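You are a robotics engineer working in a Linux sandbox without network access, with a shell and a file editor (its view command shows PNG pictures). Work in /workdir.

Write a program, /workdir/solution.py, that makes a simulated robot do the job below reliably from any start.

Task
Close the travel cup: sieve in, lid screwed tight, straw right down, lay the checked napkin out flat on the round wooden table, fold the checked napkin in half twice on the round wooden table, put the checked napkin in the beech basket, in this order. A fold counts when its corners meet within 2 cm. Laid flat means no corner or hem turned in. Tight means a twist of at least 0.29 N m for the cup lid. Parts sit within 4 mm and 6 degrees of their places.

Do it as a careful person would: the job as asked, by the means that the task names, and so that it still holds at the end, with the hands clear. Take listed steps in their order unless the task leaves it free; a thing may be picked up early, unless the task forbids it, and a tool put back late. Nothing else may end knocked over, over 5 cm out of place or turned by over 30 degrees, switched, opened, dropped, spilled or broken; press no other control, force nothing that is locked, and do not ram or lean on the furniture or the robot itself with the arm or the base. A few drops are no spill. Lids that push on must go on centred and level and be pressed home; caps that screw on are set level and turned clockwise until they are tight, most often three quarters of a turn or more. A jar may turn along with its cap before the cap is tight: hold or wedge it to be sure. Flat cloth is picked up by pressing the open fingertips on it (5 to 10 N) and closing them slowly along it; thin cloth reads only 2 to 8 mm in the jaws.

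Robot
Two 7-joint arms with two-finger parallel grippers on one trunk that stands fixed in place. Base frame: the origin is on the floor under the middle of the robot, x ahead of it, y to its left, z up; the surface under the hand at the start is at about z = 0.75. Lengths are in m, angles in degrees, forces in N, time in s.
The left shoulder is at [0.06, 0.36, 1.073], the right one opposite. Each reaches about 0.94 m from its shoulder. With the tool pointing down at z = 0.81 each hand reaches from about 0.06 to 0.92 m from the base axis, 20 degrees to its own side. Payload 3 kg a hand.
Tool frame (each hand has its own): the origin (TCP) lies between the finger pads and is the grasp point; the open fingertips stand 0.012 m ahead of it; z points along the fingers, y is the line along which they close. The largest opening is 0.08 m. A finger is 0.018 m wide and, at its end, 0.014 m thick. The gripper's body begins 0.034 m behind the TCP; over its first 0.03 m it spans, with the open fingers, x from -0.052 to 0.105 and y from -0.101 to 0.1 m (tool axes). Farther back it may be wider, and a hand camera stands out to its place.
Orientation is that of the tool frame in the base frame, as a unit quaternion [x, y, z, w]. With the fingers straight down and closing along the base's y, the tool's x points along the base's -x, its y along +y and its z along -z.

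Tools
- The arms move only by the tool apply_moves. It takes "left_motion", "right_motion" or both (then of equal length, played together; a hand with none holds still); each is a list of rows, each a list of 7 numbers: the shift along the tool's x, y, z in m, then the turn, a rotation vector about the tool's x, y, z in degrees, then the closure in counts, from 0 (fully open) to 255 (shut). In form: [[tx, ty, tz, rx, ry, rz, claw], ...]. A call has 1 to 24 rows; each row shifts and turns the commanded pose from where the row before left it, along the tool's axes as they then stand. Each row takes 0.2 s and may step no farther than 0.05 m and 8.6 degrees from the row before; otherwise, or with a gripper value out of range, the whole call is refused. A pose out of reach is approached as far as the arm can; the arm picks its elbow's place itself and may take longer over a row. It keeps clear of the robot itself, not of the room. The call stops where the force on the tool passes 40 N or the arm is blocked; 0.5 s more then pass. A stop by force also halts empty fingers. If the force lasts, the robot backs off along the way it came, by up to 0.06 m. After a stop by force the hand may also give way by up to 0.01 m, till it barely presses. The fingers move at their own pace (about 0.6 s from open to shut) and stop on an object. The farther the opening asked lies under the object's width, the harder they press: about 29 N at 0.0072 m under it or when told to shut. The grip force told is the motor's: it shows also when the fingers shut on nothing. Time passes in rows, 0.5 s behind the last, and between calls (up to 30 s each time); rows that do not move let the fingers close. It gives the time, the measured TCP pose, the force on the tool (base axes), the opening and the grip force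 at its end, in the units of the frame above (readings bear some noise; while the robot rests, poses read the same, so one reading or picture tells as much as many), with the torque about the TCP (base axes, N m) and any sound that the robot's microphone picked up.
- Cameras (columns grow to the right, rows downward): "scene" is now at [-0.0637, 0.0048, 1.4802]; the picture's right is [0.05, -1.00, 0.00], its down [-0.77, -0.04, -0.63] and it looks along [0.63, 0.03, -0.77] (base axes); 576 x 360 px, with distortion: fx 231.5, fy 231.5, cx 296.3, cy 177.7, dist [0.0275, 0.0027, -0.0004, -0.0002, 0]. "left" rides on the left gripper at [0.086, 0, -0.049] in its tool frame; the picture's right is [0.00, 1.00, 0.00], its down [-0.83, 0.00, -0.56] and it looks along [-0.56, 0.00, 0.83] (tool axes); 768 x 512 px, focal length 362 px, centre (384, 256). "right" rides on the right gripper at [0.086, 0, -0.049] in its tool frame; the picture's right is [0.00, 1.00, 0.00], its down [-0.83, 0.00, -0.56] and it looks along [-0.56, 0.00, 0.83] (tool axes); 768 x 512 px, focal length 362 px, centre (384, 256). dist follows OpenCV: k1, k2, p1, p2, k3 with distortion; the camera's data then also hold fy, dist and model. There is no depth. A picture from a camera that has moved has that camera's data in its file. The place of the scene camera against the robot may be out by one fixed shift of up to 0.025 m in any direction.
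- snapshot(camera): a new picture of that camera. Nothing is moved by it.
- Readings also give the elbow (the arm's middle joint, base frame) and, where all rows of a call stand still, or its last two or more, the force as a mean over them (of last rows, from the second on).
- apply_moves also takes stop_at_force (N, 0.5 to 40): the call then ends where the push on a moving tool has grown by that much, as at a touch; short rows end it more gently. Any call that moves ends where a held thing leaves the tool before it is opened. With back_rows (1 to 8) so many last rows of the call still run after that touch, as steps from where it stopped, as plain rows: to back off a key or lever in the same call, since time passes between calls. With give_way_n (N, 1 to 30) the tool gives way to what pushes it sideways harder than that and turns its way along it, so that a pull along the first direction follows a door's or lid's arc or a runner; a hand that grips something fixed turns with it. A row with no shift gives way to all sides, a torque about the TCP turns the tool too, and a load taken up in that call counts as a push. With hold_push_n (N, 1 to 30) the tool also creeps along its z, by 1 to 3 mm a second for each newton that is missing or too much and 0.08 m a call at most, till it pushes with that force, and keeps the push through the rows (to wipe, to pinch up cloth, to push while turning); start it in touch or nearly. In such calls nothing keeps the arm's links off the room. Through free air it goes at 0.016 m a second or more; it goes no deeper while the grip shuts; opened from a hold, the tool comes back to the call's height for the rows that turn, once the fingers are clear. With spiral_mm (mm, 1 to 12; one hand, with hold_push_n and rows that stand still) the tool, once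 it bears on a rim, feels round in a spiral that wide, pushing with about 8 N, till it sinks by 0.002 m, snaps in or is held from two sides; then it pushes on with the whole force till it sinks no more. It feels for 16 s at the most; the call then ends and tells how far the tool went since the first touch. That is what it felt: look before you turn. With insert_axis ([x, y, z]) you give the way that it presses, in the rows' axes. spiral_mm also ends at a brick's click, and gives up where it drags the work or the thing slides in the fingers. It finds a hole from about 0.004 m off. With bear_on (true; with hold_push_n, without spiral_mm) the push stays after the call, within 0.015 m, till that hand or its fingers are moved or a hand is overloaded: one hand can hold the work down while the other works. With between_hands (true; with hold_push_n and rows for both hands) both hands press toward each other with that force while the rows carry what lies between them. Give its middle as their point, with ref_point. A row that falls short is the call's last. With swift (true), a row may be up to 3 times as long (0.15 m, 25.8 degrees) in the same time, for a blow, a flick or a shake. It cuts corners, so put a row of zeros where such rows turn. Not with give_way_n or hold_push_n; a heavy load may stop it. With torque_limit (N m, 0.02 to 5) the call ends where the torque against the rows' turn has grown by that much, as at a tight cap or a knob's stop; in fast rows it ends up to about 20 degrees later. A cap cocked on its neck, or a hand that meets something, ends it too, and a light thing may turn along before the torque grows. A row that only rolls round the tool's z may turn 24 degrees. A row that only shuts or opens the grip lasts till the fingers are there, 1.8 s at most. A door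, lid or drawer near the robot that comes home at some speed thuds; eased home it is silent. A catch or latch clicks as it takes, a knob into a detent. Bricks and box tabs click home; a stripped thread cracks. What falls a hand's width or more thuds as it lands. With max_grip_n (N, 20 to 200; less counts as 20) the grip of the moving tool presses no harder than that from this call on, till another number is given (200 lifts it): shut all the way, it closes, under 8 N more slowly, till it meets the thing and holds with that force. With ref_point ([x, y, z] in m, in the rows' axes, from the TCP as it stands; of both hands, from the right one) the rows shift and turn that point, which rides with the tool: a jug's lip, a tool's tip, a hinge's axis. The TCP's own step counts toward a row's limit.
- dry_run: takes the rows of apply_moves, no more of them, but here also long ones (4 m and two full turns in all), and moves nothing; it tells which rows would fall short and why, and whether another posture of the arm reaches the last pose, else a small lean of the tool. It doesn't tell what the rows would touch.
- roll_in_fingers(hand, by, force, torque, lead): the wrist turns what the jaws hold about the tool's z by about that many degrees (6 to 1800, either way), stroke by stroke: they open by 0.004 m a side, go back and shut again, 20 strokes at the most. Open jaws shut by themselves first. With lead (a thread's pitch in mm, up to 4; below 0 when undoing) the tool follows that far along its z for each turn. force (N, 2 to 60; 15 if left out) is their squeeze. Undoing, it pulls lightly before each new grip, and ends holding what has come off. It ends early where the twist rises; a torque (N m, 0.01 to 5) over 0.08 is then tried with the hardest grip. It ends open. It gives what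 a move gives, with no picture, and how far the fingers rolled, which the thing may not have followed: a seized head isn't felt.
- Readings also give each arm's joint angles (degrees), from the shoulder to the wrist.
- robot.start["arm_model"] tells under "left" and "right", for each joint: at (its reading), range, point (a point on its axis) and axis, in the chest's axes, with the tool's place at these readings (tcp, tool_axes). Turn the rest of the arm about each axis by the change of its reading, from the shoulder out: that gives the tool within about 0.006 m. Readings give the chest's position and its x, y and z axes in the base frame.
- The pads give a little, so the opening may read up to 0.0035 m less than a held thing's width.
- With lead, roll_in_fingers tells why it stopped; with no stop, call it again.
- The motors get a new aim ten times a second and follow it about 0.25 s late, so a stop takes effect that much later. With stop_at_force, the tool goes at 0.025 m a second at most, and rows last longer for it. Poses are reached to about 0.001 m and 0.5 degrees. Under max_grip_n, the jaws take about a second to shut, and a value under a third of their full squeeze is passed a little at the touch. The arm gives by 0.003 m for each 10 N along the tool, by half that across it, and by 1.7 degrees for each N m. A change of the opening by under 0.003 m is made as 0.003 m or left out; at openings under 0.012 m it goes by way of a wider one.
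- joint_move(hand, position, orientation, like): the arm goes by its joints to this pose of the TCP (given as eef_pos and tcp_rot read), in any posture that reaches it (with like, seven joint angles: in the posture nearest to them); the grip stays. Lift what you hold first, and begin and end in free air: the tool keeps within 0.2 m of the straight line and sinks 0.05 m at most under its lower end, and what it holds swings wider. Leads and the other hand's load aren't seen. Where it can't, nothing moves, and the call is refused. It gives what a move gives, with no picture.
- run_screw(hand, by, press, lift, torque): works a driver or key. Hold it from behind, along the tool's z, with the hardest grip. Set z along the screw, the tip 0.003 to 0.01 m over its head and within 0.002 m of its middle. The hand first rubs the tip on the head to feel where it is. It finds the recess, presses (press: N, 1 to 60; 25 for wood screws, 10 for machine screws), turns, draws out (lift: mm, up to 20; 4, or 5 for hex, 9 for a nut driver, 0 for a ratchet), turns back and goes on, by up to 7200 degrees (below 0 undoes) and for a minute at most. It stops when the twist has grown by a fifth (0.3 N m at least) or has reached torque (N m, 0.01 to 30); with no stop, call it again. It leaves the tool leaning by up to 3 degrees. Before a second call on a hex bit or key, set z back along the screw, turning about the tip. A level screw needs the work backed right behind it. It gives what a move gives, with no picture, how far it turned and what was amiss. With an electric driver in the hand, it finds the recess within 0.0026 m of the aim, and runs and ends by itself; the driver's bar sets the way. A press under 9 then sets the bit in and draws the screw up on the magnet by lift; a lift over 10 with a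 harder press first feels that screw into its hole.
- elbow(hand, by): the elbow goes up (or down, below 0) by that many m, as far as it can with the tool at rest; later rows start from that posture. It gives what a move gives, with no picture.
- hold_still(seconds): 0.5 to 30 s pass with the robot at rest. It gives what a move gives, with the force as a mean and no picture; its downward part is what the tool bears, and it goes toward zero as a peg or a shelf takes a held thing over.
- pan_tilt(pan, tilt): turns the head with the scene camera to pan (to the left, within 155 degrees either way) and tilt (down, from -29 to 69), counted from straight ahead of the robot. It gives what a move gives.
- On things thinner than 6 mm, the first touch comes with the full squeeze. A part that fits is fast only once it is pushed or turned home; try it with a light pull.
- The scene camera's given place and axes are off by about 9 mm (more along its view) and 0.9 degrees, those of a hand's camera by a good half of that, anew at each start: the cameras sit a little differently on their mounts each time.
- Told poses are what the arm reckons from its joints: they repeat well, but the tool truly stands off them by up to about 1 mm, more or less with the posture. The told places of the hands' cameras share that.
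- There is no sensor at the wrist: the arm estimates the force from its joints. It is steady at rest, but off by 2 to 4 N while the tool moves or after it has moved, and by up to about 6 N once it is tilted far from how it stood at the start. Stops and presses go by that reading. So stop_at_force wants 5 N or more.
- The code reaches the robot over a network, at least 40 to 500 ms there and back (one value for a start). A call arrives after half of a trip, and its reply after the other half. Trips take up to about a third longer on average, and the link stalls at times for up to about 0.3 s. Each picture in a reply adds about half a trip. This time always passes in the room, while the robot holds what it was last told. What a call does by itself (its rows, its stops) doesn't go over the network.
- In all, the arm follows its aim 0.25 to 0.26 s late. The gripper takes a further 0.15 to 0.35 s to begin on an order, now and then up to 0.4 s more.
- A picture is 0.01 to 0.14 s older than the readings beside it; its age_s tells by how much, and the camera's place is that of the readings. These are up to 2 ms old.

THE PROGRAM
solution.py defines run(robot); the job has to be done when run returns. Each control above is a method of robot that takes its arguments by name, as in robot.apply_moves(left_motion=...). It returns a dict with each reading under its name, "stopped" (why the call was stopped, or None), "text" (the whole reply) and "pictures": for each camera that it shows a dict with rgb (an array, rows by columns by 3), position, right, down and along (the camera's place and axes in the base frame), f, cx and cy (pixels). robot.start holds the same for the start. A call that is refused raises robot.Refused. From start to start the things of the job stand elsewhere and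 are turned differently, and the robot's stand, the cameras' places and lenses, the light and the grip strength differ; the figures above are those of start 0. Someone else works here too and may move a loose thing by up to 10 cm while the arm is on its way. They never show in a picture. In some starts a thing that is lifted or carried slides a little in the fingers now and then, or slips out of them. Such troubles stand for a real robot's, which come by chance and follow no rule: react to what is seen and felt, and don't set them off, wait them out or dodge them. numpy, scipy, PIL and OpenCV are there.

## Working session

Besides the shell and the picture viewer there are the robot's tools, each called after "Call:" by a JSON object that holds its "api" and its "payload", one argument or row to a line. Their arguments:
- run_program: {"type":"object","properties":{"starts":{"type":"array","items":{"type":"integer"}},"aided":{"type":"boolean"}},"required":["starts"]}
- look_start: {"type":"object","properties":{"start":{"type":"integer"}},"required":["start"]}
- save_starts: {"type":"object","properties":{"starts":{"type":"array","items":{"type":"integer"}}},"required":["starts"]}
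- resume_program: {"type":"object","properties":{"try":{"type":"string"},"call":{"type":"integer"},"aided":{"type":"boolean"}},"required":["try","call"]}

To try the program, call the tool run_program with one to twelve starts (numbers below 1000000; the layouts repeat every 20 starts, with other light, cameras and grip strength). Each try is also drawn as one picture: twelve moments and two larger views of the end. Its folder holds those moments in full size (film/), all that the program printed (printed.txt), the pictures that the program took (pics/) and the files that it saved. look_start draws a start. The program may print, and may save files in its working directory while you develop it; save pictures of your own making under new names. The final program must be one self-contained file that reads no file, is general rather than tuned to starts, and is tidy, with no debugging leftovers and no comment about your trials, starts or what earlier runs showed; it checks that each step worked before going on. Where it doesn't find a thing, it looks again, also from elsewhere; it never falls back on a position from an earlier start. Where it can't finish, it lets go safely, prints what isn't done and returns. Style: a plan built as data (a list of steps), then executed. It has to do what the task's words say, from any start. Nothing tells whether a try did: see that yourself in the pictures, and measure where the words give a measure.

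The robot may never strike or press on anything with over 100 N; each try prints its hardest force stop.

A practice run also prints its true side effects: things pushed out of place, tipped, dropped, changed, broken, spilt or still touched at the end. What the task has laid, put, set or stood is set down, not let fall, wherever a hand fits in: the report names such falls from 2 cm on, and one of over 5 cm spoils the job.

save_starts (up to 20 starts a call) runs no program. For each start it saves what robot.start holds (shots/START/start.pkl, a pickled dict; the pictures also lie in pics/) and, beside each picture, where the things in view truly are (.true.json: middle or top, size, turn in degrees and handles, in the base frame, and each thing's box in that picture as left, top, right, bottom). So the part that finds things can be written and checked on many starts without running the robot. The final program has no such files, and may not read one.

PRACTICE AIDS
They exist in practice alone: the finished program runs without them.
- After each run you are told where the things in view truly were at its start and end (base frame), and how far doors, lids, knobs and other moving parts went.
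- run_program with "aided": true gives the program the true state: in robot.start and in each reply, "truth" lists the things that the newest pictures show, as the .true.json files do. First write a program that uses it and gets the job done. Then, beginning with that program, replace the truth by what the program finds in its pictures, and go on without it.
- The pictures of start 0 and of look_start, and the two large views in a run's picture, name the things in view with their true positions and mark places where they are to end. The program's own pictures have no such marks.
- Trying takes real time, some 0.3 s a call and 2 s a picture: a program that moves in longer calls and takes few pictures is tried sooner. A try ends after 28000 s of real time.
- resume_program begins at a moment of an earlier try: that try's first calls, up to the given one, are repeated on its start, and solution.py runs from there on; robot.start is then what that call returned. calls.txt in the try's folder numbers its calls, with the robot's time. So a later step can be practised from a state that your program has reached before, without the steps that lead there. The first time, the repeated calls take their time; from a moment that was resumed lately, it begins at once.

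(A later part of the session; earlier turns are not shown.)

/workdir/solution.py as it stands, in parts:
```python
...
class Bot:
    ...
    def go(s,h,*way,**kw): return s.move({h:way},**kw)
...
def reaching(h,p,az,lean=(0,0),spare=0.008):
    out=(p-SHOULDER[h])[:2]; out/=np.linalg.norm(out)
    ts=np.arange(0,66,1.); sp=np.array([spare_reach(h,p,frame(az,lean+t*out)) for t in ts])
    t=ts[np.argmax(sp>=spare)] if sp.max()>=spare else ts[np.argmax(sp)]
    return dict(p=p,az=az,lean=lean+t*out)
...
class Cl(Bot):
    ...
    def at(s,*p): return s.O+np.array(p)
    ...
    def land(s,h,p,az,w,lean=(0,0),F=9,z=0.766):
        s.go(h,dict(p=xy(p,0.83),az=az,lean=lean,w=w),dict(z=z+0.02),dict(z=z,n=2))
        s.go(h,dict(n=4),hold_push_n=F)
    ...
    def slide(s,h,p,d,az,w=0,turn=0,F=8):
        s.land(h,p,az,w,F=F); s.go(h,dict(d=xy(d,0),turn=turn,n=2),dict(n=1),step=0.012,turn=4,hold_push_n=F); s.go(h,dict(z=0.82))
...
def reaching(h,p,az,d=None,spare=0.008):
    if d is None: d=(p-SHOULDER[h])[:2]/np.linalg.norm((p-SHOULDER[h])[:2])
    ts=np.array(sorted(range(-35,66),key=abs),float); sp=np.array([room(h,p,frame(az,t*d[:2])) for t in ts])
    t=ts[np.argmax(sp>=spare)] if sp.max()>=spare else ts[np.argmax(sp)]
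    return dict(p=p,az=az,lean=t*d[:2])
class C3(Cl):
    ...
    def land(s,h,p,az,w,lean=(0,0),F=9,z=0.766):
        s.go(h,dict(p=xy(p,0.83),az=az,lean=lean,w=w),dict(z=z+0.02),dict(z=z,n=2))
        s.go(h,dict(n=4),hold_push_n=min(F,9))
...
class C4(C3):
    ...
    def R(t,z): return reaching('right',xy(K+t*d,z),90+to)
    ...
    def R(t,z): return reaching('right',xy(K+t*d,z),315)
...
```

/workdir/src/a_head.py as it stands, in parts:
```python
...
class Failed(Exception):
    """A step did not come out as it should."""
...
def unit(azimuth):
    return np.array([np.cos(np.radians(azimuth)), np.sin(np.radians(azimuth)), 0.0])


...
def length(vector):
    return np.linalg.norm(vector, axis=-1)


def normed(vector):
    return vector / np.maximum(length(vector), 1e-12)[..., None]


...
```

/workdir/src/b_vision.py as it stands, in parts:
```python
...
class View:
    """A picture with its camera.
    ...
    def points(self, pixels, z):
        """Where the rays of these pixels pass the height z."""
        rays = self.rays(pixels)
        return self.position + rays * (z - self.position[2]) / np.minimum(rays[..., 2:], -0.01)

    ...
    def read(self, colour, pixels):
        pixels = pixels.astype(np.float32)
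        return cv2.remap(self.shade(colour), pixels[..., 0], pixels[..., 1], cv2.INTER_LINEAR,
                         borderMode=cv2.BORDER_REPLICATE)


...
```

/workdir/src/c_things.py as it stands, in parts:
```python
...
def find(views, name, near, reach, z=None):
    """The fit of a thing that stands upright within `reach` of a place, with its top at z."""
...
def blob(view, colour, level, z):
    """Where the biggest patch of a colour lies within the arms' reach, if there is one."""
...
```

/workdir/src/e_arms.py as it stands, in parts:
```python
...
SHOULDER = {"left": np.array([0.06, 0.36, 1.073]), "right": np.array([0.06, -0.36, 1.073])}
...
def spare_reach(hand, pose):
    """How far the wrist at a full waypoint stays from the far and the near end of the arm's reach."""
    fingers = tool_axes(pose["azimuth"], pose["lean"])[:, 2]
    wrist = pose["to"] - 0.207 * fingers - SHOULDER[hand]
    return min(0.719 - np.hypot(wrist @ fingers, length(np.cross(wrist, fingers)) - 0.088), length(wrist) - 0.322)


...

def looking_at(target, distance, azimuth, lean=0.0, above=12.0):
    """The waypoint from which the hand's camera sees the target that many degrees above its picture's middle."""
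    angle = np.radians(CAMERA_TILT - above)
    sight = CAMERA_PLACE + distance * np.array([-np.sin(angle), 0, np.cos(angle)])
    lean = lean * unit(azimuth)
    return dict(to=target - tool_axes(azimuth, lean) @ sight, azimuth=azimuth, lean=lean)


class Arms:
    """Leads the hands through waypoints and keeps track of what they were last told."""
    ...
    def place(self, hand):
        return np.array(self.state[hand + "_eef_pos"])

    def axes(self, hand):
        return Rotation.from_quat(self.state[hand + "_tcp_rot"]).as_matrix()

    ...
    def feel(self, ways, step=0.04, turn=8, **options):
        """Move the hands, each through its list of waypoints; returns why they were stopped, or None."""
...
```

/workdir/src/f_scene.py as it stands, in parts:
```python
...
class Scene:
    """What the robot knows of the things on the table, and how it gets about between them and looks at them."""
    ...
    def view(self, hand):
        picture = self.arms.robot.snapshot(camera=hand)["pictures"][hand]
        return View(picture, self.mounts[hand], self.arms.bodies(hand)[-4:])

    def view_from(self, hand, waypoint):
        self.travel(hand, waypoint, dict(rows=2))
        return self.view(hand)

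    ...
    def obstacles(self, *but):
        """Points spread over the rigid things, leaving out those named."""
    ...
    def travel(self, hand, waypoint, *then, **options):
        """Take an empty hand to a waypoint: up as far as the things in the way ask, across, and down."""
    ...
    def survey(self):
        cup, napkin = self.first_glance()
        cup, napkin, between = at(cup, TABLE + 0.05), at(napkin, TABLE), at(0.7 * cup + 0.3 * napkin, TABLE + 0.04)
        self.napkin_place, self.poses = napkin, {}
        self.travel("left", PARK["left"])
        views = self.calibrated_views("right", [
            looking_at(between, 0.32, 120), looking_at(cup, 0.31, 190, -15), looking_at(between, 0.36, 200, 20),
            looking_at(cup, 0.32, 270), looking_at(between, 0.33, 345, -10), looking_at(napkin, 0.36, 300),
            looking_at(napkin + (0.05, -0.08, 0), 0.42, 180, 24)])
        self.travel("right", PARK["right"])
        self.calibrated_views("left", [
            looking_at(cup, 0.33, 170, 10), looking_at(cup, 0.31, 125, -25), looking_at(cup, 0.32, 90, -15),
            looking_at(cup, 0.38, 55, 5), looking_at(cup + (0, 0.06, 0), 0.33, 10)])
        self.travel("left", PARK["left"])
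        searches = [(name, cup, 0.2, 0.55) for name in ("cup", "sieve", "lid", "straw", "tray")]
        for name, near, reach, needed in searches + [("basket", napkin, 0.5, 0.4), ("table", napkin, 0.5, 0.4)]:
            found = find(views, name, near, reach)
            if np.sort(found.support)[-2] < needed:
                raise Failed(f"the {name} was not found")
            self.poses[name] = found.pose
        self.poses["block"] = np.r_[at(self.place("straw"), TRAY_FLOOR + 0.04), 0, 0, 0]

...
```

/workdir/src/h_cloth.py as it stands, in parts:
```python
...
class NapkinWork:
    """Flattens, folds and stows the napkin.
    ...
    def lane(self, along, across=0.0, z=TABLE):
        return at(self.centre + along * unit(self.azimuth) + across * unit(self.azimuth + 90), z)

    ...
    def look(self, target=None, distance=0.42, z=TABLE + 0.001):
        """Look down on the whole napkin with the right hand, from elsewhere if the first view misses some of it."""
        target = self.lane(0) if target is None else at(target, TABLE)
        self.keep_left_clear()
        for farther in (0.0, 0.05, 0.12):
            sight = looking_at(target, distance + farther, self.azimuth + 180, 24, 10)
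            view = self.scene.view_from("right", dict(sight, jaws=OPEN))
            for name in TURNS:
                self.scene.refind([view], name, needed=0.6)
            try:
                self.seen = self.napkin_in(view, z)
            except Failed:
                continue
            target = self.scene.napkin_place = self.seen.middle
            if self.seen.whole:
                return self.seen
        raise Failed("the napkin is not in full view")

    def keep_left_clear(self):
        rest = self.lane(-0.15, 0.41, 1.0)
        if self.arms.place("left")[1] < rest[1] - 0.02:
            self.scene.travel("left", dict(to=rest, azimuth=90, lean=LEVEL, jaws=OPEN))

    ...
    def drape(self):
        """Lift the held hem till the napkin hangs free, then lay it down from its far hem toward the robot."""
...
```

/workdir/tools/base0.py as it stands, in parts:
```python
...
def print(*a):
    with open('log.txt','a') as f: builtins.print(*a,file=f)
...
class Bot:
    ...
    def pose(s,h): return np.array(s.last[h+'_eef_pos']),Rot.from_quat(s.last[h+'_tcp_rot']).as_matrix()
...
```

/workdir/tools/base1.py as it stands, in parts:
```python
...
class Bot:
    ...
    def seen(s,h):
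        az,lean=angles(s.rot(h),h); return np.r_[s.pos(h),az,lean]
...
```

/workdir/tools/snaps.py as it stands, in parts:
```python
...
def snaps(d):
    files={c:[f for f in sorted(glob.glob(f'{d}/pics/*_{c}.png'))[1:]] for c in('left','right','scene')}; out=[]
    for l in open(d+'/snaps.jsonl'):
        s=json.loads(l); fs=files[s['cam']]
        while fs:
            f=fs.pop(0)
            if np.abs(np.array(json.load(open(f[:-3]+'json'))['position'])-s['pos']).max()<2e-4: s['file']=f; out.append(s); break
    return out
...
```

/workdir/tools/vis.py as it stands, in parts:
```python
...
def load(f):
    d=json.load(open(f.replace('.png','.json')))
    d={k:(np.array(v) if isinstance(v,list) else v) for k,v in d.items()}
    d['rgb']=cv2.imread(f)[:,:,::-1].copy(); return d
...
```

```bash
            straight = start + share * (self.lane(along, across) - start)
            places = grid(straight, 0.06 * (share < 1), 0.004).reshape(-1, 3)
            gaps = self.scene.free(places[:, None] + placed(strip, [0, 0, 0, 0, 0, now + share * turn]), 0.02).min(1)
            way.append(dict(to=places[(np.minimum(gaps, 0.012) - 0.1 * length(places - straight)).argmax(), :2], turn=turn / 9))
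        self.fold_azimuth = self.azimuth + skew
        self.slide(start, now + 270 - 90 * self.TURN, OPEN, *way)

    def fold_twice(self):
        """Take the strip's near end by both corners and lay it on the far end."""
        arms = self.arms
        self.turn_strip(self.seen)
        napkin = self.look()
        far_left, far_right, near_right, near_left = quad = napkin.quad(self.fold_azimuth)
        azimuth = self.fold_azimuth = heading(far_left + far_right - near_left - near_right)
        forward, left, obstacles = unit(azimuth), unit(azimuth + 90), self.scene.obstacles()
        drag = min(np.arange(0, 0.2, 0.004), key=lambda drag: self.fold_cost(quad.mean(0), azimuth, drag, obstacles))
        hems, far = {}, {}
        for hand, near_corner, far_corner in (("right", near_right, far_right), ("left", near_left, far_left)):
            outward = SIDE[hand] * left
            side = napkin.edge(near_corner + 0.04 * (forward - outward), outward, 0.035)
            hems[hand] = napkin.edge(side - self.END_INSET * outward, -forward)
            far[hand] = far_corner - drag * forward
        self.scoop(hems, forward, self.END_SPAN, self.END_PUSH, self.END_TILT, TOUCH + 0.001)
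        middle, start, half = self.between_hands()
        middle, half = middle - drag * forward, half - 0.0005

        def goal():
            """The middle between the hands, and their azimuth, that lay the held corners on the far ones."""
            middle = (far["left"] + far["right"]) / 2 - self.FLAP * forward
            stack = "right" if self.TURN < 0 else "left"
            wanted = (far[stack] @ left - SIDE[stack] * (self.END_INSET + half)) - middle @ left
            return middle + wanted * left, azimuth + np.clip(wrap(heading(far["left"] - far["right"]) - 90 - azimuth), -6, 6)

        place, end = goal()
        arms.move(by_hand(side_by_side(middle + 0.7 * drag * forward, HELD, start, half, 0, 5),
                          side_by_side(middle, HELD, start, half, -6, 6),
                          side_by_side(middle + 0.01 * forward, HELD + 0.007, start, half, -6, 6),
                          side_by_side(middle + self.CARRY * forward, HELD + self.CARRY, start, half, 0, 6),
                          side_by_side(place - self.CARRY * forward, TOUCH + self.CARRY, end, half, 0, 6),
                          side_by_side(place - 0.028 * forward, TOUCH + 0.03, end, half, 4, 4),
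                          {hand: dict(rows=2) for hand in HANDS}), step=0.015)
        self.check_grip()
        for hand in HANDS:
            tip = self.napkin_in(self.scene.view(hand), TABLE + 0.003).tip(far[hand], unit(azimuth + 45 * SIDE[hand]))
            far[hand] = far[hand] if tip is None else tip
        place, end = goal()
        self.lay_flap(place, end, half)

    def lay_flap(self, place, azimuth, half):
        """Pin the held end down, and spread the gathered hem out ahead of the pinning finger, twice over."""
        arms, forward = self.arms, unit(azimuth)

        def hands(along, z, pitch, **more):
            stage = side_by_side(place + along * forward, z, azimuth, half, pitch, 3)
            return {hand: dict(pose, **more) for hand, pose in stage.items()}

        arms.move(by_hand(hands(-0.001, TOUCH + 0.005, 4), hands(0, TOUCH + 0.003, 4, rows=2)), step=0.015)
        arms.feel({hand: [dict(rows=4)] for hand in HANDS}, hold_push_n=6)
        arms.feel({hand: [dict(jaws=OPEN, by=0.039 * forward, rows=8), dict(rows=2)] for hand in HANDS}, hold_push_n=6)
        arms.move(by_hand(hands(0.037, TOUCH + 0.009, 4, rows=2, jaws=OPEN), hands(0.03, TOUCH + 0.06, 4),
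                          hands(-0.026, TOUCH + 0.06, 10, jaws=0.004), hands(-0.026, TOUCH + 0.003, 10, rows=4)), step=0.015)
        arms.feel({hand: [dict(rows=4)] for hand in HANDS}, hold_push_n=6)
        arms.feel({hand: [dict(jaws=OPEN, by=0.038 * forward + 0.001 * UP, lean=pose["lean"], rows=10), dict(rows=2)]
                   for hand, pose in hands(0, 0, 4).items()}, hold_push_n=6)
        arms.each(HANDS, dict(by=0.04 * UP, rows=3))
        self.lift_off()

    def is_folded_twice(self):
        napkin = self.look(self.arms.place("right") + 0.1 * unit(self.azimuth + 90), 0.32, TABLE + 0.003)
        quad = napkin.quad(self.fold_azimuth)
        return length(quad - np.roll(quad, 1, 0)).max() < HALF + 0.025 and napkin.checks >= 22

    # -- into the basket

    def stow(self):
        """Take the packet by its four corners together and lay it along a diagonal of the basket."""
        arms, scene, napkin = self.arms, self.scene, self.seen
        quad = napkin.quad(self.fold_azimuth)
        stack = 1 if self.TURN < 0 else 0
        inward = normed(quad[stack + 2] - quad[stack])
        tip = quad[stack] + ((napkin.outline - quad[stack]) @ inward).min() * inward
        sight = looking_at(scene.place("basket"), 0.36, self.azimuth + 180, 24, 10)
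        if not scene.refind([scene.view_from("right", sight)], "basket"):
            raise Failed("the basket is not to be seen")
        basket, hang = scene.place("basket"), HALF * np.sqrt(2) - self.STACK_SPAN + 0.004
        top, near = TOUCH + hang, self.STACK_SPAN - 0.145
        side = min((1, -1), key=lambda side: abs(wrap(heading(inward) + 90 * side - 270)))

        def laying(azimuth):
            return [reaching("right", at(basket + along * unit(azimuth), z), azimuth + 90 * side)
                    for along, z in ((0.125, top + 0.055), (0.125, top), (near + 0.025, TABLE + 0.055), (near, TABLE + 0.035))]

        azimuth = min(scene.poses["basket"][5] + np.arange(45, 360, 90), key=lambda azimuth: abs(
            wrap(azimuth - heading(inward))) + 15 * length(laying(azimuth)[-1]["lean"]))
        self.scoop({"right": tip}, inward, self.STACK_SPAN, self.STACK_PUSH, self.STACK_TILT, TOUCH + 0.002, {"right": side})
        arms.go("right", dict(by=0.5 * hang * inward, z=top + 0.05), dict(rows=3), step=0.02)
        way = laying(azimuth)
        arms.go("right", way[0], dict(rows=4), *way[1:], step=0.015, turn=5)
        self.check_grip(["right"])
        arms.go("right", dict(jaws=OPEN, by=-0.035 * unit(azimuth), rows=6), dict(rows=2), dict(z=TABLE + 0.1))
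        self.stow_azimuth, self.stow_side = azimuth, side

    def is_stowed(self):
        self.scene.napkin_place = self.scene.place("basket")
        view = self.scene.view_from("right", looking_at(self.scene.place("basket"), 0.33, self.azimuth + 180, 24, 10))
        return True

E
sed -i 's/^from scipy.optimize import least_squares/from scipy.optimize import differential_evolution, least_squares/' src/a_head.py; cat tools/sh.py; sed -n 17,40p tools/fake.py
```

```text
import sys,re
prev={}
for l in open(sys.argv[1]):
    l=l.rstrip()
    if l.startswith('MOUNT'): continue
    if l.startswith('TRUTH'):
        d={re.match('[a-z]+',t).group():t for t in l.split()[1:]}
        ch=[t for k,t in d.items() if prev.get(k)!=t]; prev.update(d)
        if ch: print('  *',' '.join(ch))
        continue
    if len(sys.argv)<3: l=re.sub(r' q=\[[^]]*\]','',l)
    l=re.sub(r'stopped in row (\d+)[^:]*: ',r'row\1:',l).replace('the force on the tool changed by as much as was asked','touch').replace('the torque','torque')
    print(l[:330])
    def snapshot(s,camera): return dict(text='',pictures={camera:s.pic},truth=s.truth())
```

```bash
cd /workdir && cat > src/y_plan.py <<'E'

# ---------------------------------------------------------------- the plan

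Step = namedtuple("Step", "name do check tries back_to", defaults=(None, 3, None))


def make_plan(scene, napkin):
    return [
        Step("find the things", scene.survey),
        Step("lay the napkin flat", napkin.flatten, napkin.is_flat),
        Step("fold the napkin once", napkin.fold_once, napkin.is_folded_once, back_to="lay the napkin flat"),
        Step("fold the napkin twice", napkin.fold_twice, napkin.is_folded_twice, back_to="lay the napkin flat"),
        Step("put the napkin in the basket", napkin.stow, napkin.is_stowed),
    ]
E
cat > src/z_practice.py <<'E'

# ================= practice only =================
import json, pickle, sys, traceback, builtins, time, os
IDS={0.5548: 0, 0.4359: 1, 0.5278: 2, 0.5493: 3, 0.6294: 4, 0.6533: 5, 0.5137: 6, 0.5022: 7, 0.591: 8, 0.509: 9, 0.5123: 10, 0.4705: 11, 0.6115: 12, 0.5555: 13, 0.5399: 14, 0.5135: 15, 0.5473: 16, 0.5563: 17, 0.5921: 18, 0.606: 19}
SHIFT={**dict.fromkeys((0,2,3,6,8,14,16),(0,0)),1:(.05,.1),7:(.05,.1),4:(0,.05),11:(0,.05),5:(.05,-.05),**dict.fromkeys((9,12,13,17,18,19),(.05,.05)),10:(-.1,.1),15:(.1,0)}
def log(*a):
    with open('log.txt','a') as f: builtins.print(*a,file=f)
def say(*a): builtins.print(*a,end='; '); log('SAY',*a)
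def mm(v): return str(np.round(np.array(v,float)*1000).astype(int).tolist()).replace(' ','')
def spread(T): return int(round(1000*max(np.linalg.norm(a-c) for a in T for c in T)))
class Spy:
    def __init__(s,robot,sid,calls=0):
        s.r=robot; s.start=robot.start; s.Refused=robot.Refused; s.n=calls; s.O=np.r_[SHIFT[sid],0]; s.things={}; s.last=robot.start; s.T=None
    def where(s):
        return '<'.join([f.name for f in traceback.extract_stack()[::-1] if f.name not in('where','call','snapshot','feel','move','go','each','view','view_from','<listcomp>','<lambda>','run','practise','<module>')][:3])
    def snapshot(s,camera):
        r=s.r.snapshot(camera=camera); s.n+=1; w=s.where()
        for x in r.get('truth',[]): s.things[x['name'].split()[-1]]=x
        x=next((x for x in r.get('truth',[]) if x['name']=='checked napkin'),None)
        if x: s.T=np.array(x['own_corners'])-s.O
        log(f'#{s.n} PIC {camera} {w}',*((mm(s.T),x['lies_open'],x['top_z']) if x else ()))
        with open('snaps.jsonl','a') as f: f.write(json.dumps(dict(cam=camera,tag=w,call=s.n,truth=r.get('truth',[]),t=s.last['time'],pos=list(map(float,r['pictures'][camera]['position'])),**{k:s.last[k] for k in s.last if k.endswith(('eef_pos','tcp_rot','width'))}),default=lambda a:np.array(a).tolist())+'\n')
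        return r
    def __getattr__(s,name):
        def call(**k):
            L=s.last=getattr(s.r,name)(**k); s.n+=1
            out=[f"{h[0]}{mm(L[h+'_eef_pos']-s.O)} F{np.round(L[h+'_force']).astype(int).tolist()} T{L[h+'_ft_torque'][2]} w{L[h+'_width']} g{L[h+'_grasp_force']:.0f}".replace(', ',',') for h in HANDS if h+'_motion' in k or k.get('hand')==h]
            extra=[l[:200] for l in L['text'].split('\n') if not l.startswith(('left_','right_','left joints','right joints','time','chest','head','truth','stop'))]
            log(f"#{s.n} t{L['time']:.0f} {s.where()}",*out,(L['stopped'] or '').split('; the commanded')[0][:160],*extra)
            return L
        return call
def report(spy,name):
    T=spy.T; x=spy.things.get('napkin')
    if T is None: return
    if 'flat' in name: say('FLAT',x['lies_open'],mm(T.mean(0)[:2]))
    if 'once' in name: say('F1',mm([(T[3]-T[0])[:2],(T[2]-T[1])[:2]]))
    if 'twice' in name or 'basket' in name: say('F2' if 'twice' in name else 'IN',spread(T),mm(T-T[3])[1:-9],x['top_z'],mm(T[3][:2]))
def practise(robot,sid,steps,resume=None,stop=True):
    """steps: list of (name, do, check) makers; resume: state file"""
    st=pickle.load(open(resume,'rb')) if resume else None
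    spy=Spy(robot,sid if st is None else st['sid'],st['n'] if st else 0); arms=Arms(spy); scene=Scene(arms); napkin=NapkinWork(arms,scene); cup=CupWork(arms,scene) if 'CupWork' in globals() else None
    if st:
        arms.aim=st['aim']; scene.__dict__.update(st['scene']); napkin.__dict__.update(st['napkin']); sid=st['sid']
        if cup: cup.__dict__.update(st.get('cup',{}))
    for name,do,check in steps(spy,arms,scene,cup,napkin,sid):
        keep=lambda o:{k:v for k,v in o.__dict__.items() if k not in('arms','scene','seen') and not k.isupper()}
        pickle.dump(dict(sid=sid,n=spy.n,aim=arms.aim,scene=keep(scene),napkin=keep(napkin),cup=keep(cup) if cup else {}),open(f"state_{name.replace(' ','_')}.pkl",'wb')); log('STEP',name,spy.n)
        try:
            do(); ok=check() if check else True; report(spy,name)
            if not ok: say('CHECK SAYS NO',name)
        except Failed as e:
            log(traceback.format_exc()); say('FAILED',name,e)
            if stop: return
        except Exception as e:
            log(traceback.format_exc()); say('CRASH',name,repr(e)[:100]); return
E
cat > tools/build.sh <<'E'
#!/bin/bash
# build.sh [experiment file] : solution.py from src parts (+ practice wrapper and experiment)
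cd /workdir
if [ -n "$1" ]; then cat src/[a-y]_*.py src/z_practice.py $1 > solution.py; else cat src/[a-y]_*.py > solution.py; fi
python3 -m py_compile solution.py && wc -l solution.py
E
chmod +x tools/build.sh
cat > tmp/x32.py <<'E'
# pinch span, push; turn; end push, tilt; stack push, tilt
V={0:(.06,12,-1,14,1.5,12,2),2:(.045,12,-1,12,2,12,2),3:(.07,12,-1,16,1,16,1),6:(.06,12,-1,16,1,16,1),8:(.045,9,-1,12,2,12,2),14:(.06,12,1,16,1,16,1),
   1:(.06,12,-1,14,1.5,12,2),4:(.07,12,-1,12,2,12,2),5:(.06,12,-1,14,1.5,14,1.5),9:(.045,12,-1,16,1,16,1),10:(.06,12,-1,14,1.5,14,1.5),15:(.06,12,-1,14,1.5,14,1.5)}
def steps(spy,arms,scene,cup,n,sid):
    n.PINCH_SPAN,n.PINCH_PUSH,n.TURN,n.END_PUSH,n.END_TILT,n.STACK_PUSH,n.STACK_TILT=V[sid]
    def survey():
        scene.survey(); scene.poses['straw'][:2]; say(sid)
    def pat():
        d=unit(n.stow_azimuth); K=scene.place('basket'); az=n.stow_azimuth+90*n.stow_side
        p=reaching('right',at(K-0.035*d,TOUCH+0.009),az,np.cross(d,UP),0.004); n.land({'right':dict(p,jaws=0.004,lean=p['lean']-8*d)},6)
        arms.feel({'right':[dict(jaws=OPEN,by=-0.038*d+0.001*UP,lean=p['lean']-3*d,rows=10),dict(rows=2)]},hold_push_n=6); scene.view('right'); arms.go('right',dict(by=0.06*UP,rows=3))
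    return [('survey',survey,None),('flat',n.flatten,n.is_flat),('once',n.fold_once,n.is_folded_once),('twice',n.fold_twice,n.is_folded_twice),('basket',n.stow,n.is_stowed),('basket pat',pat,n.is_stowed)]
def run(robot): practise(robot,IDS[robot.start['left_eef_pos'][0]],steps)
E
cat > tools/smoke.py <<'E'
"""smoke test: kinematic fake robot with a flat rendered table; napkin state from the calling step"""
import sys,os,pickle,json,traceback,time; sys.path.insert(0,'/workdir/tools')
import numpy as np,cv2
from fake import Fake; from vis import load; from snaps import snaps
from scipy.spatial.transform import Rotation as Rot
os.makedirs('/workdir/tmp/dry',exist_ok=True); os.chdir('/workdir/tmp/dry'); os.system('rm -f log.txt snaps.jsonl')
G={}; exec(compile(open('/workdir/solution.py').read(),'solution.py','exec'),G)
k=int(sys.argv[1]); O=np.r_[G['SHIFT'][k],0]; S=snaps(f'/workdir/runs/021_start{k}')
mount=pickle.load(open('/workdir/tmp/cal021b.pkl','rb'))
real=lambda cam,tag:[load(s['file']) for s in S if s['cam']==cam and s['tag']==tag]
class F(Fake):
    rect=None
    def __init__(s,k):
        super().__init__(k); s.q={'right':real('right','cal')+real('right','draped')+[real('right','')[0]]*2+real('right','')[1:],'left':real('left','cal')*2}; s.worst=1
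    def apply_moves(s,**kw):
        for h in('left','right'):
            if h+'_motion' in kw:
                p=np.array(s.st[h+'_eef_pos']); R=Rot.from_quat(s.st[h+'_tcp_rot'])
                for r in kw[h+'_motion']:
                    p=p+R.apply(r[:3]); R=R*Rot.from_rotvec(r[3:6],degrees=True); f=R.as_matrix()[:,2]; w=p-0.207*f-G['SHOULDER'][h]
                    sp=min(0.719-np.hypot(w@f,np.linalg.norm(np.cross(w,f))-0.088),np.linalg.norm(w)-0.322)
                    if sp<0.0: print('\nREACH',h,round(sp,3),np.round(p-O,3),[x.name for x in traceback.extract_stack()[-8:-1]]); break
        return super().apply_moves(**kw)
    def snapshot(s,camera):
        names=[f.name for f in traceback.extract_stack()]; fr={f.f_code.co_name:f for f,_ in traceback.walk_stack(None)}
        if camera=='scene': return dict(pictures={camera:load(f'/workdir/shots/{k}/pics/000_scene.png')})
        if 'survey' in names or ('flatten' in names and s.q['right']): return dict(pictures={camera:s.q[camera].pop(0)})
        n=fr.get('look',fr.get('fold_twice',fr.get('stow',fr.get('is_stowed')))).f_locals['self']
        if 'flatten' in names: s.rect=(n.lane(-0.02),.33,.33,0)
        if 'is_flat' in names: s.rect=(n.lane(0),.33,.33,0)
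        if 'fold_once' in names: s.rect=(n.lane(-fr['fold_once'].f_locals['back']),.33,.33,0)
        if 'is_folded_once' in names: s.rect=(n.lane(-0.095),.168,.33,0)
        if 'fold_twice' in names and 'look' in names: s.rect=(s.slid,.33,.168,n.fold_azimuth)
        if 'fold_twice' in names and 'look' not in names: s.rect=(s.slid+(0.0825-fr['fold_twice'].f_locals['drag'])*G['unit'](n.fold_azimuth),.165,.165,n.fold_azimuth)
        p=np.array(s.st[camera+'_eef_pos']); R=Rot.from_quat(s.st[camera+'_tcp_rot']).as_matrix()
        c=dict(position=p+R@[0.086,0,-0.049],right=R[:,1],down=R@[-0.827,0,-0.5622],along=R@[-0.5622,0,0.827],f=362.5,cx=384.,cy=256.,rgb=np.zeros((512,768,3)))
        v=G['View'](c,n.scene.mounts[camera]); px=np.stack(np.meshgrid(np.arange(768.),np.arange(512.)),-1); im=np.zeros((512,768,3),np.uint8)+np.uint8([180,115,85])
        P=v.points(px,.751)-s.rect[0]; a=P@G['unit'](s.rect[3])+s.rect[1]/2; b=P@G['unit'](s.rect[3]+90)+s.rect[2]/2; m=(a>0)&(a<s.rect[1])&(b>0)&(b<s.rect[2])
        im[m]=(215,220,205); im[m&(a%.033<.0225)&(b%.033<.0225)]=(85,160,100)
        P=np.abs(v.points(px,.788)-O-(.651,-.656,0)); im[(P[...,0]<.116)&(P[...,1]<.116)]=(230,190,120); c['rgb']=im
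        return dict(pictures={camera:c})
f=F(k); slide=G['NapkinWork'].slide
def sl(self,*a): slide(self,*a); f.slid=G['at'](self.arms.place('right'),.751)
G['NapkinWork'].slide=sl
bodies=G['Arms'].bodies; view=G['Scene'].view
def vw(self,hand):
    v=view(self,hand)
    if np.linalg.norm(v.position-self.arms.place(hand)-self.arms.axes(hand)@[0.086,0,-0.049])>0.03: v.fingers=[]
    return v
G['Scene'].view=vw
t=time.time(); G['run'](f); print('\nrobot time',round(f.st['time']),'cpu',round(time.time()-t))
E
tools/build.sh tmp/x32.py && python3 tools/smoke.py 0; tail -12 tmp/dry/log.txt | cut -c1-200
```

```text
1228 solution.py

REACH left -0.005 [ 0.638 -0.122  1.061] ['calibrated_views', 'view_from', 'travel', 'go', 'move', 'feel', 'call']

REACH left -0.042 [ 0.657 -0.157  1.059] ['calibrated_views', 'view_from', 'travel', 'go', 'move', 'feel', 'call']

REACH left -0.016 [ 0.668 -0.13   1.107] ['calibrated_views', 'view_from', 'travel', 'go', 'move', 'feel', 'call']

REACH left -0.016 [ 0.668 -0.13   1.107] ['calibrated_views', 'view_from', 'travel', 'go', 'move', 'feel', 'call']
FAILED survey the basket was not found; 
robot time 47 cpu 4
Traceback (most recent call last):
  File "solution.py", line 1209, in practise
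    do(); ok=check() if check else True; report(spy,name)
    ~~^^
  File "solution.py", line 1222, in survey
    scene.survey(); scene.poses['straw'][:2]; say(sid)
    ~~~~~~~~~~~~^^
  File "solution.py", line 722, in survey
    raise Failed(f"the {name} was not found")
Failed: the basket was not found

SAY FAILED survey the basket was not found
```

```bash
cd /workdir && python3 - <<'E'
s=open('src/e_arms.py').read()
s=s.replace('''def looking_at(''','''def within_reach(hand, pose):
    """The waypoint, shifted level toward or away from the shoulder if the arm would not get there."""
    outward = normed(at(pose["to"] - SHOULDER[hand]))
    poses = [dict(pose, to=pose["to"] + 0.01 * shift * outward) for shift in sorted(range(-30, 20), key=abs)]
    return next((shifted for shifted in poses if spare_reach(hand, shifted) > 0.02), pose)


def looking_at(''')
open('src/e_arms.py','w').write(s)
s=open('src/f_scene.py').read()
s=s.replace("self.travel(hand, waypoint, dict(rows=2))","self.travel(hand, within_reach(hand, waypoint), dict(rows=2))")
s=s.replace('''looking_at(cup, 0.33, 170, 10), looking_at(cup, 0.31, 125, -25), looking_at(cup, 0.32, 90, -15),
            looking_at(cup, 0.38, 55, 5), looking_at(cup + (0, 0.06, 0), 0.33, 10)])''','''looking_at(cup, 0.33, 170, 0), looking_at(cup, 0.31, 125, -25), looking_at(cup, 0.32, 90, -10),
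            looking_at(cup, 0.38, 55, -15), looking_at(cup + (0, 0.06, 0), 0.33, 10, -5)])''')
open('src/f_scene.py','w').write(s)
E
cat > tmp/v11.py <<'E'
import sys; sys.path.insert(0,'tools'); from dev import *
out=pickle.load(open('tmp/cal021b.pkl','rb'))
for k in (0,1,5,10,15):
    cup=org(k)+(.611,-.141,.8); print(k,[round(spare_reach('left',looking_at(*a)),3) for a in[(cup,.33,170,0),(cup,.31,125,-25),(cup,.32,90,-10),(cup,.38,55,-15),(cup+(0,.06,0),.33,10,-5)]])
for k in K21[::2]:
    S=snaps(f'runs/021_start{k}'); V=[View(load(s['file']),out[k,'right']) for s in S if s['tag'] in('cal','basket','draped') and s['cam']=='right']; O=org(k)
    print(k,[np.round(find(V[:7],n,O+(.52,-.42,0),.5).support,2).tolist() for n in('basket','table')],np.round(find(V[7:],'basket',O+(.6,-.6,0),.12).support,2))
E
python3 tmp/v11.py
```

```text
0 [np.float64(0.066), np.float64(0.227), np.float64(0.112), np.float64(0.031), np.float64(0.02)]
1 [np.float64(0.09), np.float64(0.218), np.float64(0.118), np.float64(0.024), np.float64(0.026)]
5 [np.float64(-0.002), np.float64(0.187), np.float64(0.044), np.float64(-0.034), np.float64(-0.047)]
10 [np.float64(0.2), np.float64(0.091), np.float64(0.239), np.float64(0.156), np.float64(0.152)]
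15 [np.float64(-0.006), np.float64(0.175), np.float64(0.03), np.float64(-0.056), np.float64(-0.062)]
0 [[0.61, 0.0, 0.12, 0.0, 0.0, 0.89, 0.51], [0.65, 0.67, 0.7, 0.81, 0.84, 0.53, 1.0]] [0.87]
2 [[0.44, 0.0, 0.08, 0.0, 0.0, 0.75, 0.62], [0.65, 0.65, 0.68, 0.72, 0.76, 0.63, 1.0]] [0.97]
4 [[0.28, 0.0, 0.05, 0.0, 0.0, 0.92, 0.51], [0.38, 0.53, 0.66, 0.77, 0.98, 0.71, 1.0]] [1.]Traceback (most recent call last):
  File "/workdir/tmp/v11.py", line 7, in <module>
    print(k,[np.round(find(V[:7],n,O+(.52,-.42,0),.5).support,2).tolist() for n in('basket','table')],np.round(find(V[7:],'basket',O+(.6,-.6,0),.12).support,2))
                                                                                                               ~~~~^^^^^^^^^^^^^^^^^^^^^^^^^^^^^^^^^
  File "/workdir/src/c_things.py", line 35, in find
    return fit(views, shape, pose, [0.005, 0.005, 0.0, 0, 0, 3 * (name in TURNS)])
  File "/workdir/src/b_vision.py", line 216, in fit
    clear = np.concatenate([edge[3] > 1 for edge in edges])
ValueError: need at least one array to concatenate
```

```bash
cd /workdir && tools/build.sh tmp/x32.py && python3 tools/smoke.py 0; tail -7 tmp/dry/log.txt | cut -c1-200
```

```text
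1235 solution.py
FAILED survey the basket was not found; 
robot time 47 cpu 4
    scene.survey(); scene.poses['straw'][:2]; say(sid)
    ~~~~~~~~~~~~^^
  File "solution.py", line 729, in survey
    raise Failed(f"the {name} was not found")
Failed: the basket was not found

SAY FAILED survey the basket was not found
```

```bash
cd /workdir && cat > tmp/v11.py <<'E'
import sys; sys.path.insert(0,'tools'); from dev import *
out=pickle.load(open('tmp/cal021b.pkl','rb'))
for k in K21:
    S=snaps(f'runs/021_start{k}'); V=[View(load(s['file']),out[k,'right']) for s in S if s['tag'] in('cal','draped') and s['cam']=='right']; O=org(k)
    nap=blob(View(load(f'shots/{k}/pics/000_scene.png')),green,.05,.765)
    f=find(V[:7],'basket',nap,.5); print(k,mm(f.pose[:2]-O[:2]-(.651,-.656)),np.round(f.support,2).tolist())
E
python3 tmp/v11.py
```

```text
0 [-0.1,-1.9] [0.61, 0.0, 0.12, 0.0, 0.0, 0.9, 0.51]
1 [-0.3,0.7] [0.44, 0.0, 0.05, 0.0, 0.0, 0.9, 0.49]
2 [0.1,-0.0] [0.44, 0.0, 0.08, 0.0, 0.0, 0.75, 0.62]
3 [0.1,-0.7] [0.39, 0.0, 0.08, 0.0, 0.0, 0.88, 0.54]
4 [1.5,-1.3] [0.29, 0.0, 0.05, 0.0, 0.0, 0.92, 0.51]
5 [0.4,-0.7] [0.62, 0.0, 0.07, 0.0, 0.0, 0.94, 0.63]
6 [0.6,-0.2] [0.51, 0.0, 0.0, 0.0, 0.0, 0.9, 0.48]
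8 [0.2,-0.4] [0.4, 0.0, 0.08, 0.0, 0.0, 0.9, 0.52]
9 [-0.7,-1.5] [0.36, 0.0, 0.0, 0.0, 0.0, 0.9, 0.45]
10 [1.0,-1.0] [0.3, 0.0, 0.05, 0.0, 0.0, 0.9, 0.49]
14 [1.6,-0.2] [0.4, 0.0, 0.12, 0.0, 0.0, 0.9, 0.56]
15 [0.2,-0.3] [0.62, 0.0, 0.19, 0.0, 0.0, 0.9, 0.63]
```

```bash
cd /workdir && python3 - <<'E'
s=open('src/f_scene.py').read()
old=s[s.index("        searches = [(name"):s.index("            self.poses[name] = found.pose\n        self.poses[\"block\"]")]
new='''        for name in SHAPES:
            found = find(views, name, *((napkin, 0.5) if name in ("basket", "table") else (cup, 0.2)))
            if found.support.max() < 0.55:
                raise Failed(f"the {name} was not found")
'''
s=s.replace(old,new)
open('src/f_scene.py','w').write(s)
E
sed -i 's/>0.03: v.fingers/>0.018: v.fingers/' tools/smoke.py; tools/build.sh tmp/x32.py && python3 tools/smoke.py 0; tail -7 tmp/dry/log.txt | cut -c1-200
```

```text
1234 solution.py
0; CRASH flat AttributeError("'NoneType' object has no attribute 'f_locals'"); 
robot time 88 cpu 6
    r=s.r.snapshot(camera=camera); s.n+=1; w=s.where()
  File "/workdir/tools/smoke.py", line 28, in snapshot
    n=fr.get('look',fr.get('fold_twice',fr.get('stow',fr.get('is_stowed')))).f_locals['self']
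      ^^^^^^^^^^^^^^^^^^^^^^^^^^^^^^^^^^^^^^^^^^^^^^^^^^^^^^^^^^^^^^^^^^^^^^^^^^^^^^^
AttributeError: 'NoneType' object has no attribute 'f_locals'

SAY CRASH flat AttributeError("'NoneType' object has no attribute 'f_locals'")
```

```bash
cd /workdir && grep PIC tmp/dry/log.txt | tail -5; python3 - <<'E'
s=open('/workdir/tools/smoke.py').read()
s=s.replace("if 'survey' in names or ('flatten' in names and s.q['right']): return dict(pictures={camera:s.q[camera].pop(0)})","""if 'survey' in names: return dict(pictures={camera:s.q[camera].pop(0)})
        if 'flatten' in names and s.st['time']<s.draped: return dict(pictures={camera:real('right','')[0 if 'look' in names else -1]})""").replace("rect=None","rect=None; draped=1e9")
s=s.replace("G['NapkinWork'].slide=sl","""G['NapkinWork'].slide=sl; drape=G['NapkinWork'].drape
def dr(self): drape(self); f.draped=0
G['NapkinWork'].drape=dr""")
open('/workdir/tools/smoke.py','w').write(s)
E
python3 tools/smoke.py 0; tail -7 tmp/dry/log.txt | cut -c1-200
```

```text
#27 PIC left vw<calibrated_views<survey
#30 PIC right vw<look<flatten
#32 PIC right vw<look<flatten
#34 PIC right vw<look<flatten
#43 PIC right vw<look<flatten
0; FAILED flat the napkin is not in full view; 
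robot time 53 cpu 6
  File "solution.py", line 940, in flatten
    napkin = self.look()
  File "solution.py", line 819, in look
    raise Failed("the napkin is not in full view")
Failed: the napkin is not in full view

SAY FAILED flat the napkin is not in full view
```

```bash
cd /workdir && python3 - <<'E'
s=open('src/h_cloth.py').read()
s=s.replace('''        self.keep_left_clear()
        for farther''','''        self.keep_left_clear()
        self.seen = None
        for farther''').replace('''            if self.seen.whole:
                return self.seen
        raise Failed("the napkin is not in full view")''','''            if self.seen.whole:
                break
        if self.seen is None:
            raise Failed("the napkin is not to be seen")
        return self.seen''')
open('src/h_cloth.py','w').write(s)
E
tools/build.sh tmp/x32.py && python3 tools/smoke.py 0; tail -7 tmp/dry/log.txt | cut -c1-200
```

```text
1237 solution.py
0; 
REACH right -0.005 [ 0.374 -0.367  0.823] ['fold_once', 'sl', 'slide', 'go', 'move', 'feel', 'call']

REACH right -0.007 [ 0.374 -0.367  0.84 ] ['look', 'view_from', 'travel', 'go', 'move', 'feel', 'call']
CRASH basket pat AttributeError("'NoneType' object has no attribute 'f_locals'"); 
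robot time 271 cpu 16
    r=s.r.snapshot(camera=camera); s.n+=1; w=s.where()
  File "/workdir/tools/smoke.py", line 29, in snapshot
    n=fr.get('look',fr.get('fold_twice',fr.get('stow',fr.get('is_stowed')))).f_locals['self']
      ^^^^^^^^^^^^^^^^^^^^^^^^^^^^^^^^^^^^^^^^^^^^^^^^^^^^^^^^^^^^^^^^^^^^^^^^^^^^^^^
AttributeError: 'NoneType' object has no attribute 'f_locals'

SAY CRASH basket pat AttributeError("'NoneType' object has no attribute 'f_locals'")
```

```bash
cd /workdir && python3 - <<'E'
s=open('src/e_arms.py').read()
s=s.replace('''    return min(0.719 - np.hypot(wrist @ fingers, length(np.cross(wrist, fingers)) - 0.088), length(wrist) - 0.322)''','''    stretch = np.hypot(wrist @ fingers, length(np.cross(wrist, fingers)) - 0.088)
    return min(0.719 - stretch, stretch - 0.215)''')
open('src/e_arms.py','w').write(s)
s=open('tools/smoke.py').read()
s=s.replace("np.linalg.norm(w)-0.322)","np.hypot(w@f,np.linalg.norm(np.cross(w,f))-0.088)-0.21)").replace("fr.get('is_stowed')))).f_locals['self']","fr.get('is_stowed',fr.get('pat'))))).f_locals; n=n.get('self') or n['n']")
s=s.replace("""        return super().apply_moves(**kw)""","""                    sc=G.get('SC')
                    if sc and 'block' in sc.poses and (step:=[x.name for x in traceback.extract_stack()]) :
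                        q=((sc.obstacles()-p)@R.as_matrix())[:,None]; B=G['hand_boxes'](0.08*(1-r[6]/255)); c=np.linalg.norm(np.maximum(np.maximum(B[:,0::2]-q,q-B[:,1::2]),0),axis=2).min()
                        key=h[0]+':'+'<'.join(x for x in step[::-1] if x not in('apply_moves','call','feel','move','go','each','practise','run','<module>','sl','dr'))
                        if c<min(0.014,s.near.get(key,(1,))[0]): s.near[key]=(round(float(c),4),G['mm'](p-O))
        return super().apply_moves(**kw)""").replace("rect=None;","near={}; rect=None;")
s=s.replace("    v=view(self,hand)\n","""    v=view(self,hand); G['SC']=self
    if 'block' in self.poses:
        for n,z in(('sieve',.889),('lid',.893),('straw',.948)): self.poses[n][:3]=G['at'](self.place('cup'),z)
""")
s+="for k_,v_ in f.near.items(): print('NEAR',k_,v_)\n"
open('tools/smoke.py','w').write(s)
E
tools/build.sh tmp/x32.py; for k in 0 5 15 10 1; do python3 tools/smoke.py $k; grep -E "slide<turn_strip|fold_twice" tmp/dry/log.txt | sed -n '4p;9p;11p;12p' | cut -c1-170; done
```

```text
1238 solution.py
0; 
REACH right -0.002 [ 0.354 -0.367  0.84 ] ['look', 'view_from', 'travel', 'go', 'move', 'feel', 'call']

robot time 275 cpu 18
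NEAR r:land<take_up<scoop<take_corner<flatten (0.0118, '[468,-504,766]')
NEAR r:take_up<scoop<take_corner<flatten (0.0114, '[476,-496,766]')
NEAR l:travel<land<take_up<fold_once (0.0134, '[488,-212,835]')
NEAR l:land<take_up<fold_once (0.0134, '[488,-212,767]')
NEAR r:land<take_up<fold_once (0.0076, '[488,-522,777]')
NEAR l:take_up<fold_once (0.0134, '[488,-212,782]')
NEAR r:take_up<fold_once (0.013, '[488,-522,767]')
NEAR l:carry<fold_once (0.0099, '[518,-213,856]')
NEAR r:stow (0.0, '[725,-730,785]')
NEAR r:pat (0.0116, '[703,-708,776]')
#113 t202 take_up<scoop<fold_twice l[447,-267,782] F[0,0,0] T0.0 w0.002 g0 r[447,-407,782] F[0,0,0] T0.0 w0.002 g0  
#118 t210 lay_flap<fold_twice l[511,-266,769] F[0,0,0] T0.0 w0.002 g0 r[511,-405,769] F[0,0,0] T0.0 w0.002 g0  
#120 t214 lay_flap<fold_twice l[550,-266,769] F[0,0,0] T0.0 w0.08 g0 r[550,-405,769] F[0,0,0] T0.0 w0.08 g0  
#121 t217 lay_flap<fold_twice l[485,-266,771] F[0,0,0] T0.0 w0.004078431372549023 g0 r[485,-405,771] F[0,0,0] T0.0 w0.004078431372549023 g0  
5; 
REACH right -0.001 [ 0.709 -0.714  0.785] ['run', 'practise', 'stow', 'go', 'move', 'feel', 'call']

REACH right -0.019 [ 0.725 -0.73   0.85 ] ['is_stowed', 'view_from', 'travel', 'go', 'move', 'feel', 'call']

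robot time 278 cpu 18
NEAR r:take_up<scoop<take_corner<flatten (0.0126, '[468,-485,766]')
NEAR r:land<take_up<fold_once (0.0094, '[487,-520,777]')
NEAR r:take_up<fold_once (0.013, '[487,-520,767]')
NEAR l:carry<fold_once (0.0099, '[506,-213,846]')
NEAR l:lay_flap<fold_twice (0.005, '[512,-213,777]')
NEAR r:pat (0.0116, '[703,-708,776]')
#113 t203 take_up<scoop<fold_twice l[459,-213,782] F[0,0,0] T0.0 w0.002 g0 r[458,-353,782] F[0,0,0] T0.0 w0.002 g0  
#118 t212 lay_flap<fold_twice l[475,-213,769] F[0,0,0] T0.0 w0.002 g0 r[474,-352,769] F[0,0,0] T0.0 w0.002 g0  
#120 t215 lay_flap<fold_twice l[514,-213,769] F[0,0,0] T0.0 w0.08 g0 r[513,-352,769] F[0,0,0] T0.0 w0.08 g0  
#121 t219 lay_flap<fold_twice l[449,-212,771] F[0,0,0] T0.0 w0.004078431372549023 g0 r[448,-352,771] F[0,0,0] T0.0 w0.004078431372549023 g0  
15; 
robot time 279 cpu 18
NEAR r:land<take_up<scoop<take_corner<flatten (0.0114, '[476,-502,766]')
NEAR r:take_up<scoop<take_corner<flatten (0.0114, '[482,-496,766]')
NEAR l:travel<land<take_up<fold_once (0.0094, '[498,-210,835]')
NEAR l:land<take_up<fold_once (0.0094, '[498,-210,767]')
NEAR r:land<take_up<fold_once (0.0073, '[498,-520,767]')
NEAR l:take_up<fold_once (0.0094, '[498,-210,782]')
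NEAR r:take_up<fold_once (0.013, '[498,-520,767]')
NEAR l:carry<fold_once (0.0088, '[508,-211,846]')
NEAR l:lay_flap<fold_twice (0.0068, '[517,-214,773]')
NEAR r:stow (0.0, '[577,-730,785]')
NEAR r:pat (0.0116, '[599,-708,776]')
#113 t204 take_up<scoop<fold_twice l[463,-214,782] F[0,0,0] T0.0 w0.002 g0 r[461,-353,782] F[0,0,0] T0.0 w0.002 g0  
#118 t212 lay_flap<fold_twice l[479,-213,769] F[0,0,0] T0.0 w0.002 g0 r[477,-352,769] F[0,0,0] T0.0 w0.002 g0  
#120 t216 lay_flap<fold_twice l[518,-214,769] F[0,0,0] T0.0 w0.08 g0 r[516,-352,769] F[0,0,0] T0.0 w0.08 g0  
#121 t219 lay_flap<fold_twice l[453,-213,771] F[0,0,0] T0.0 w0.004078431372549023 g0 r[451,-352,771] F[0,0,0] T0.0 w0.004078431372549023 g0  
10; 
REACH right -0.004 [ 0.386 -0.519  0.785] ['flatten', 'dr', 'drape', 'each', 'move', 'feel', 'call']

REACH right -0.02 [ 0.381 -0.519  0.835] ['flatten', 'dr', 'drape', 'lift_off', 'move', 'feel', 'call']

REACH right -0.003 [ 0.361 -0.554  0.95 ] ['look', 'view_from', 'travel', 'go', 'move', 'feel', 'call']

REACH right -0.008 [ 0.43  -0.366  0.823] ['fold_once', 'sl', 'slide', 'go', 'move', 'feel', 'call']

REACH right -0.011 [ 0.43  -0.366  0.84 ] ['look', 'view_from', 'travel', 'go', 'move', 'feel', 'call']

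REACH right -0.007 [ 0.409 -0.521  0.772] ['run', 'practise', 'fold_once', 'each', 'move', 'feel', 'call']

REACH right -0.033 [ 0.399 -0.521  0.825] ['run', 'practise', 'fold_once', 'lift_off', 'move', 'feel', 'call']

REACH right -0.027 [ 0.379 -0.556  0.94 ] ['look', 'view_from', 'travel', 'go', 'move', 'feel', 'call']

REACH right -0.001 [ 0.453 -0.394  0.84 ] ['take_up', 'land', 'travel', 'go', 'move', 'feel', 'call']

robot time 273 cpu 18
NEAR r:land<take_up<scoop<take_corner<flatten (0.0115, '[477,-507,766]')
NEAR r:take_up<scoop<take_corner<flatten (0.0114, '[479,-505,766]')
NEAR l:travel<land<take_up<fold_once (0.0131, '[488,-211,835]')
NEAR l:land<take_up<fold_once (0.0131, '[488,-211,767]')
NEAR r:land<take_up<fold_once (0.0067, '[488,-521,767]')
NEAR l:take_up<fold_once (0.0131, '[488,-211,782]')
NEAR r:take_up<fold_once (0.013, '[488,-521,767]')
NEAR l:carry<fold_once (0.0, '[599,-212,910]')
NEAR l:fold_once (0.008, '[599,-212,922]')
NEAR r:carry<fold_once (0.011, '[432,-521,772]')
NEAR r:fold_once (0.011, '[428,-521,772]')
NEAR l:fold_twice (0.0, '[574,-255,828]')
NEAR l:lay_flap<fold_twice (0.0, '[653,-255,788]')
NEAR r:stow (0.0, '[725,-730,785]')
NEAR r:pat (0.0116, '[703,-708,776]')
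#113 t201 take_up<scoop<fold_twice l[490,-254,782] F[0,0,0] T0.0 w0.002 g0 r[490,-394,782] F[0,0,0] T0.0 w0.002 g0  
#118 t208 lay_flap<fold_twice l[669,-254,769] F[0,0,0] T0.0 w0.002 g0 r[669,-393,769] F[0,0,0] T0.0 w0.002 g0  
#120 t214 lay_flap<fold_twice l[643,-254,771] F[0,0,0] T0.0 w0.004078431372549023 g0 r[643,-393,771] F[0,0,0] T0.0 w0.004078431372549023 g0  
#121 t215 lay_flap<fold_twice l[643,-254,771] F[0,0,0] T0.0 w0.004078431372549023 g0 r[643,-393,771] F[0,0,0] T0.0 w0.004078431372549023 g0  
1; 
robot time 261 cpu 17
NEAR r:land<take_up<scoop<take_corner<flatten (0.0118, '[472,-501,766]')
NEAR r:take_up<scoop<take_corner<flatten (0.0114, '[481,-494,766]')
NEAR l:carry<drape<flatten (0.0137, '[495,-213,862]')
NEAR l:travel<land<take_up<fold_once (0.0077, '[547,-210,835]')
NEAR l:land<take_up<fold_once (0.0077, '[547,-210,811]')
NEAR r:land<take_up<fold_once (0.0071, '[548,-519,767]')
NEAR l:take_up<fold_once (0.0077, '[547,-210,767]')
NEAR r:take_up<fold_once (0.007, '[548,-519,767]')
NEAR l:carry<fold_once (0.0082, '[547,-210,796]')
NEAR r:carry<fold_once (0.0095, '[548,-518,796]')
NEAR r:stow (0.0, '[725,-730,785]')
NEAR r:pat (0.0116, '[703,-708,776]')
#104 t190 take_up<scoop<fold_twice l[442,-279,782] F[0,0,0] T0.0 w0.002 g0 r[443,-419,782] F[0,0,0] T0.0 w0.002 g0  
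#109 t198 lay_flap<fold_twice l[519,-279,769] F[0,0,0] T0.0 w0.002 g0 r[518,-418,769] F[0,0,0] T0.0 w0.002 g0  
#111 t204 lay_flap<fold_twice l[493,-279,771] F[0,0,0] T0.0 w0.004078431372549023 g0 r[492,-418,771] F[0,0,0] T0.0 w0.004078431372549023 g0  
#112 t205 lay_flap<fold_twice l[493,-279,771] F[0,0,0] T0.0 w0.004078431372549023 g0 r[492,-418,771] F[0,0,0] T0.0 w0.004078431372549023 g0  
```

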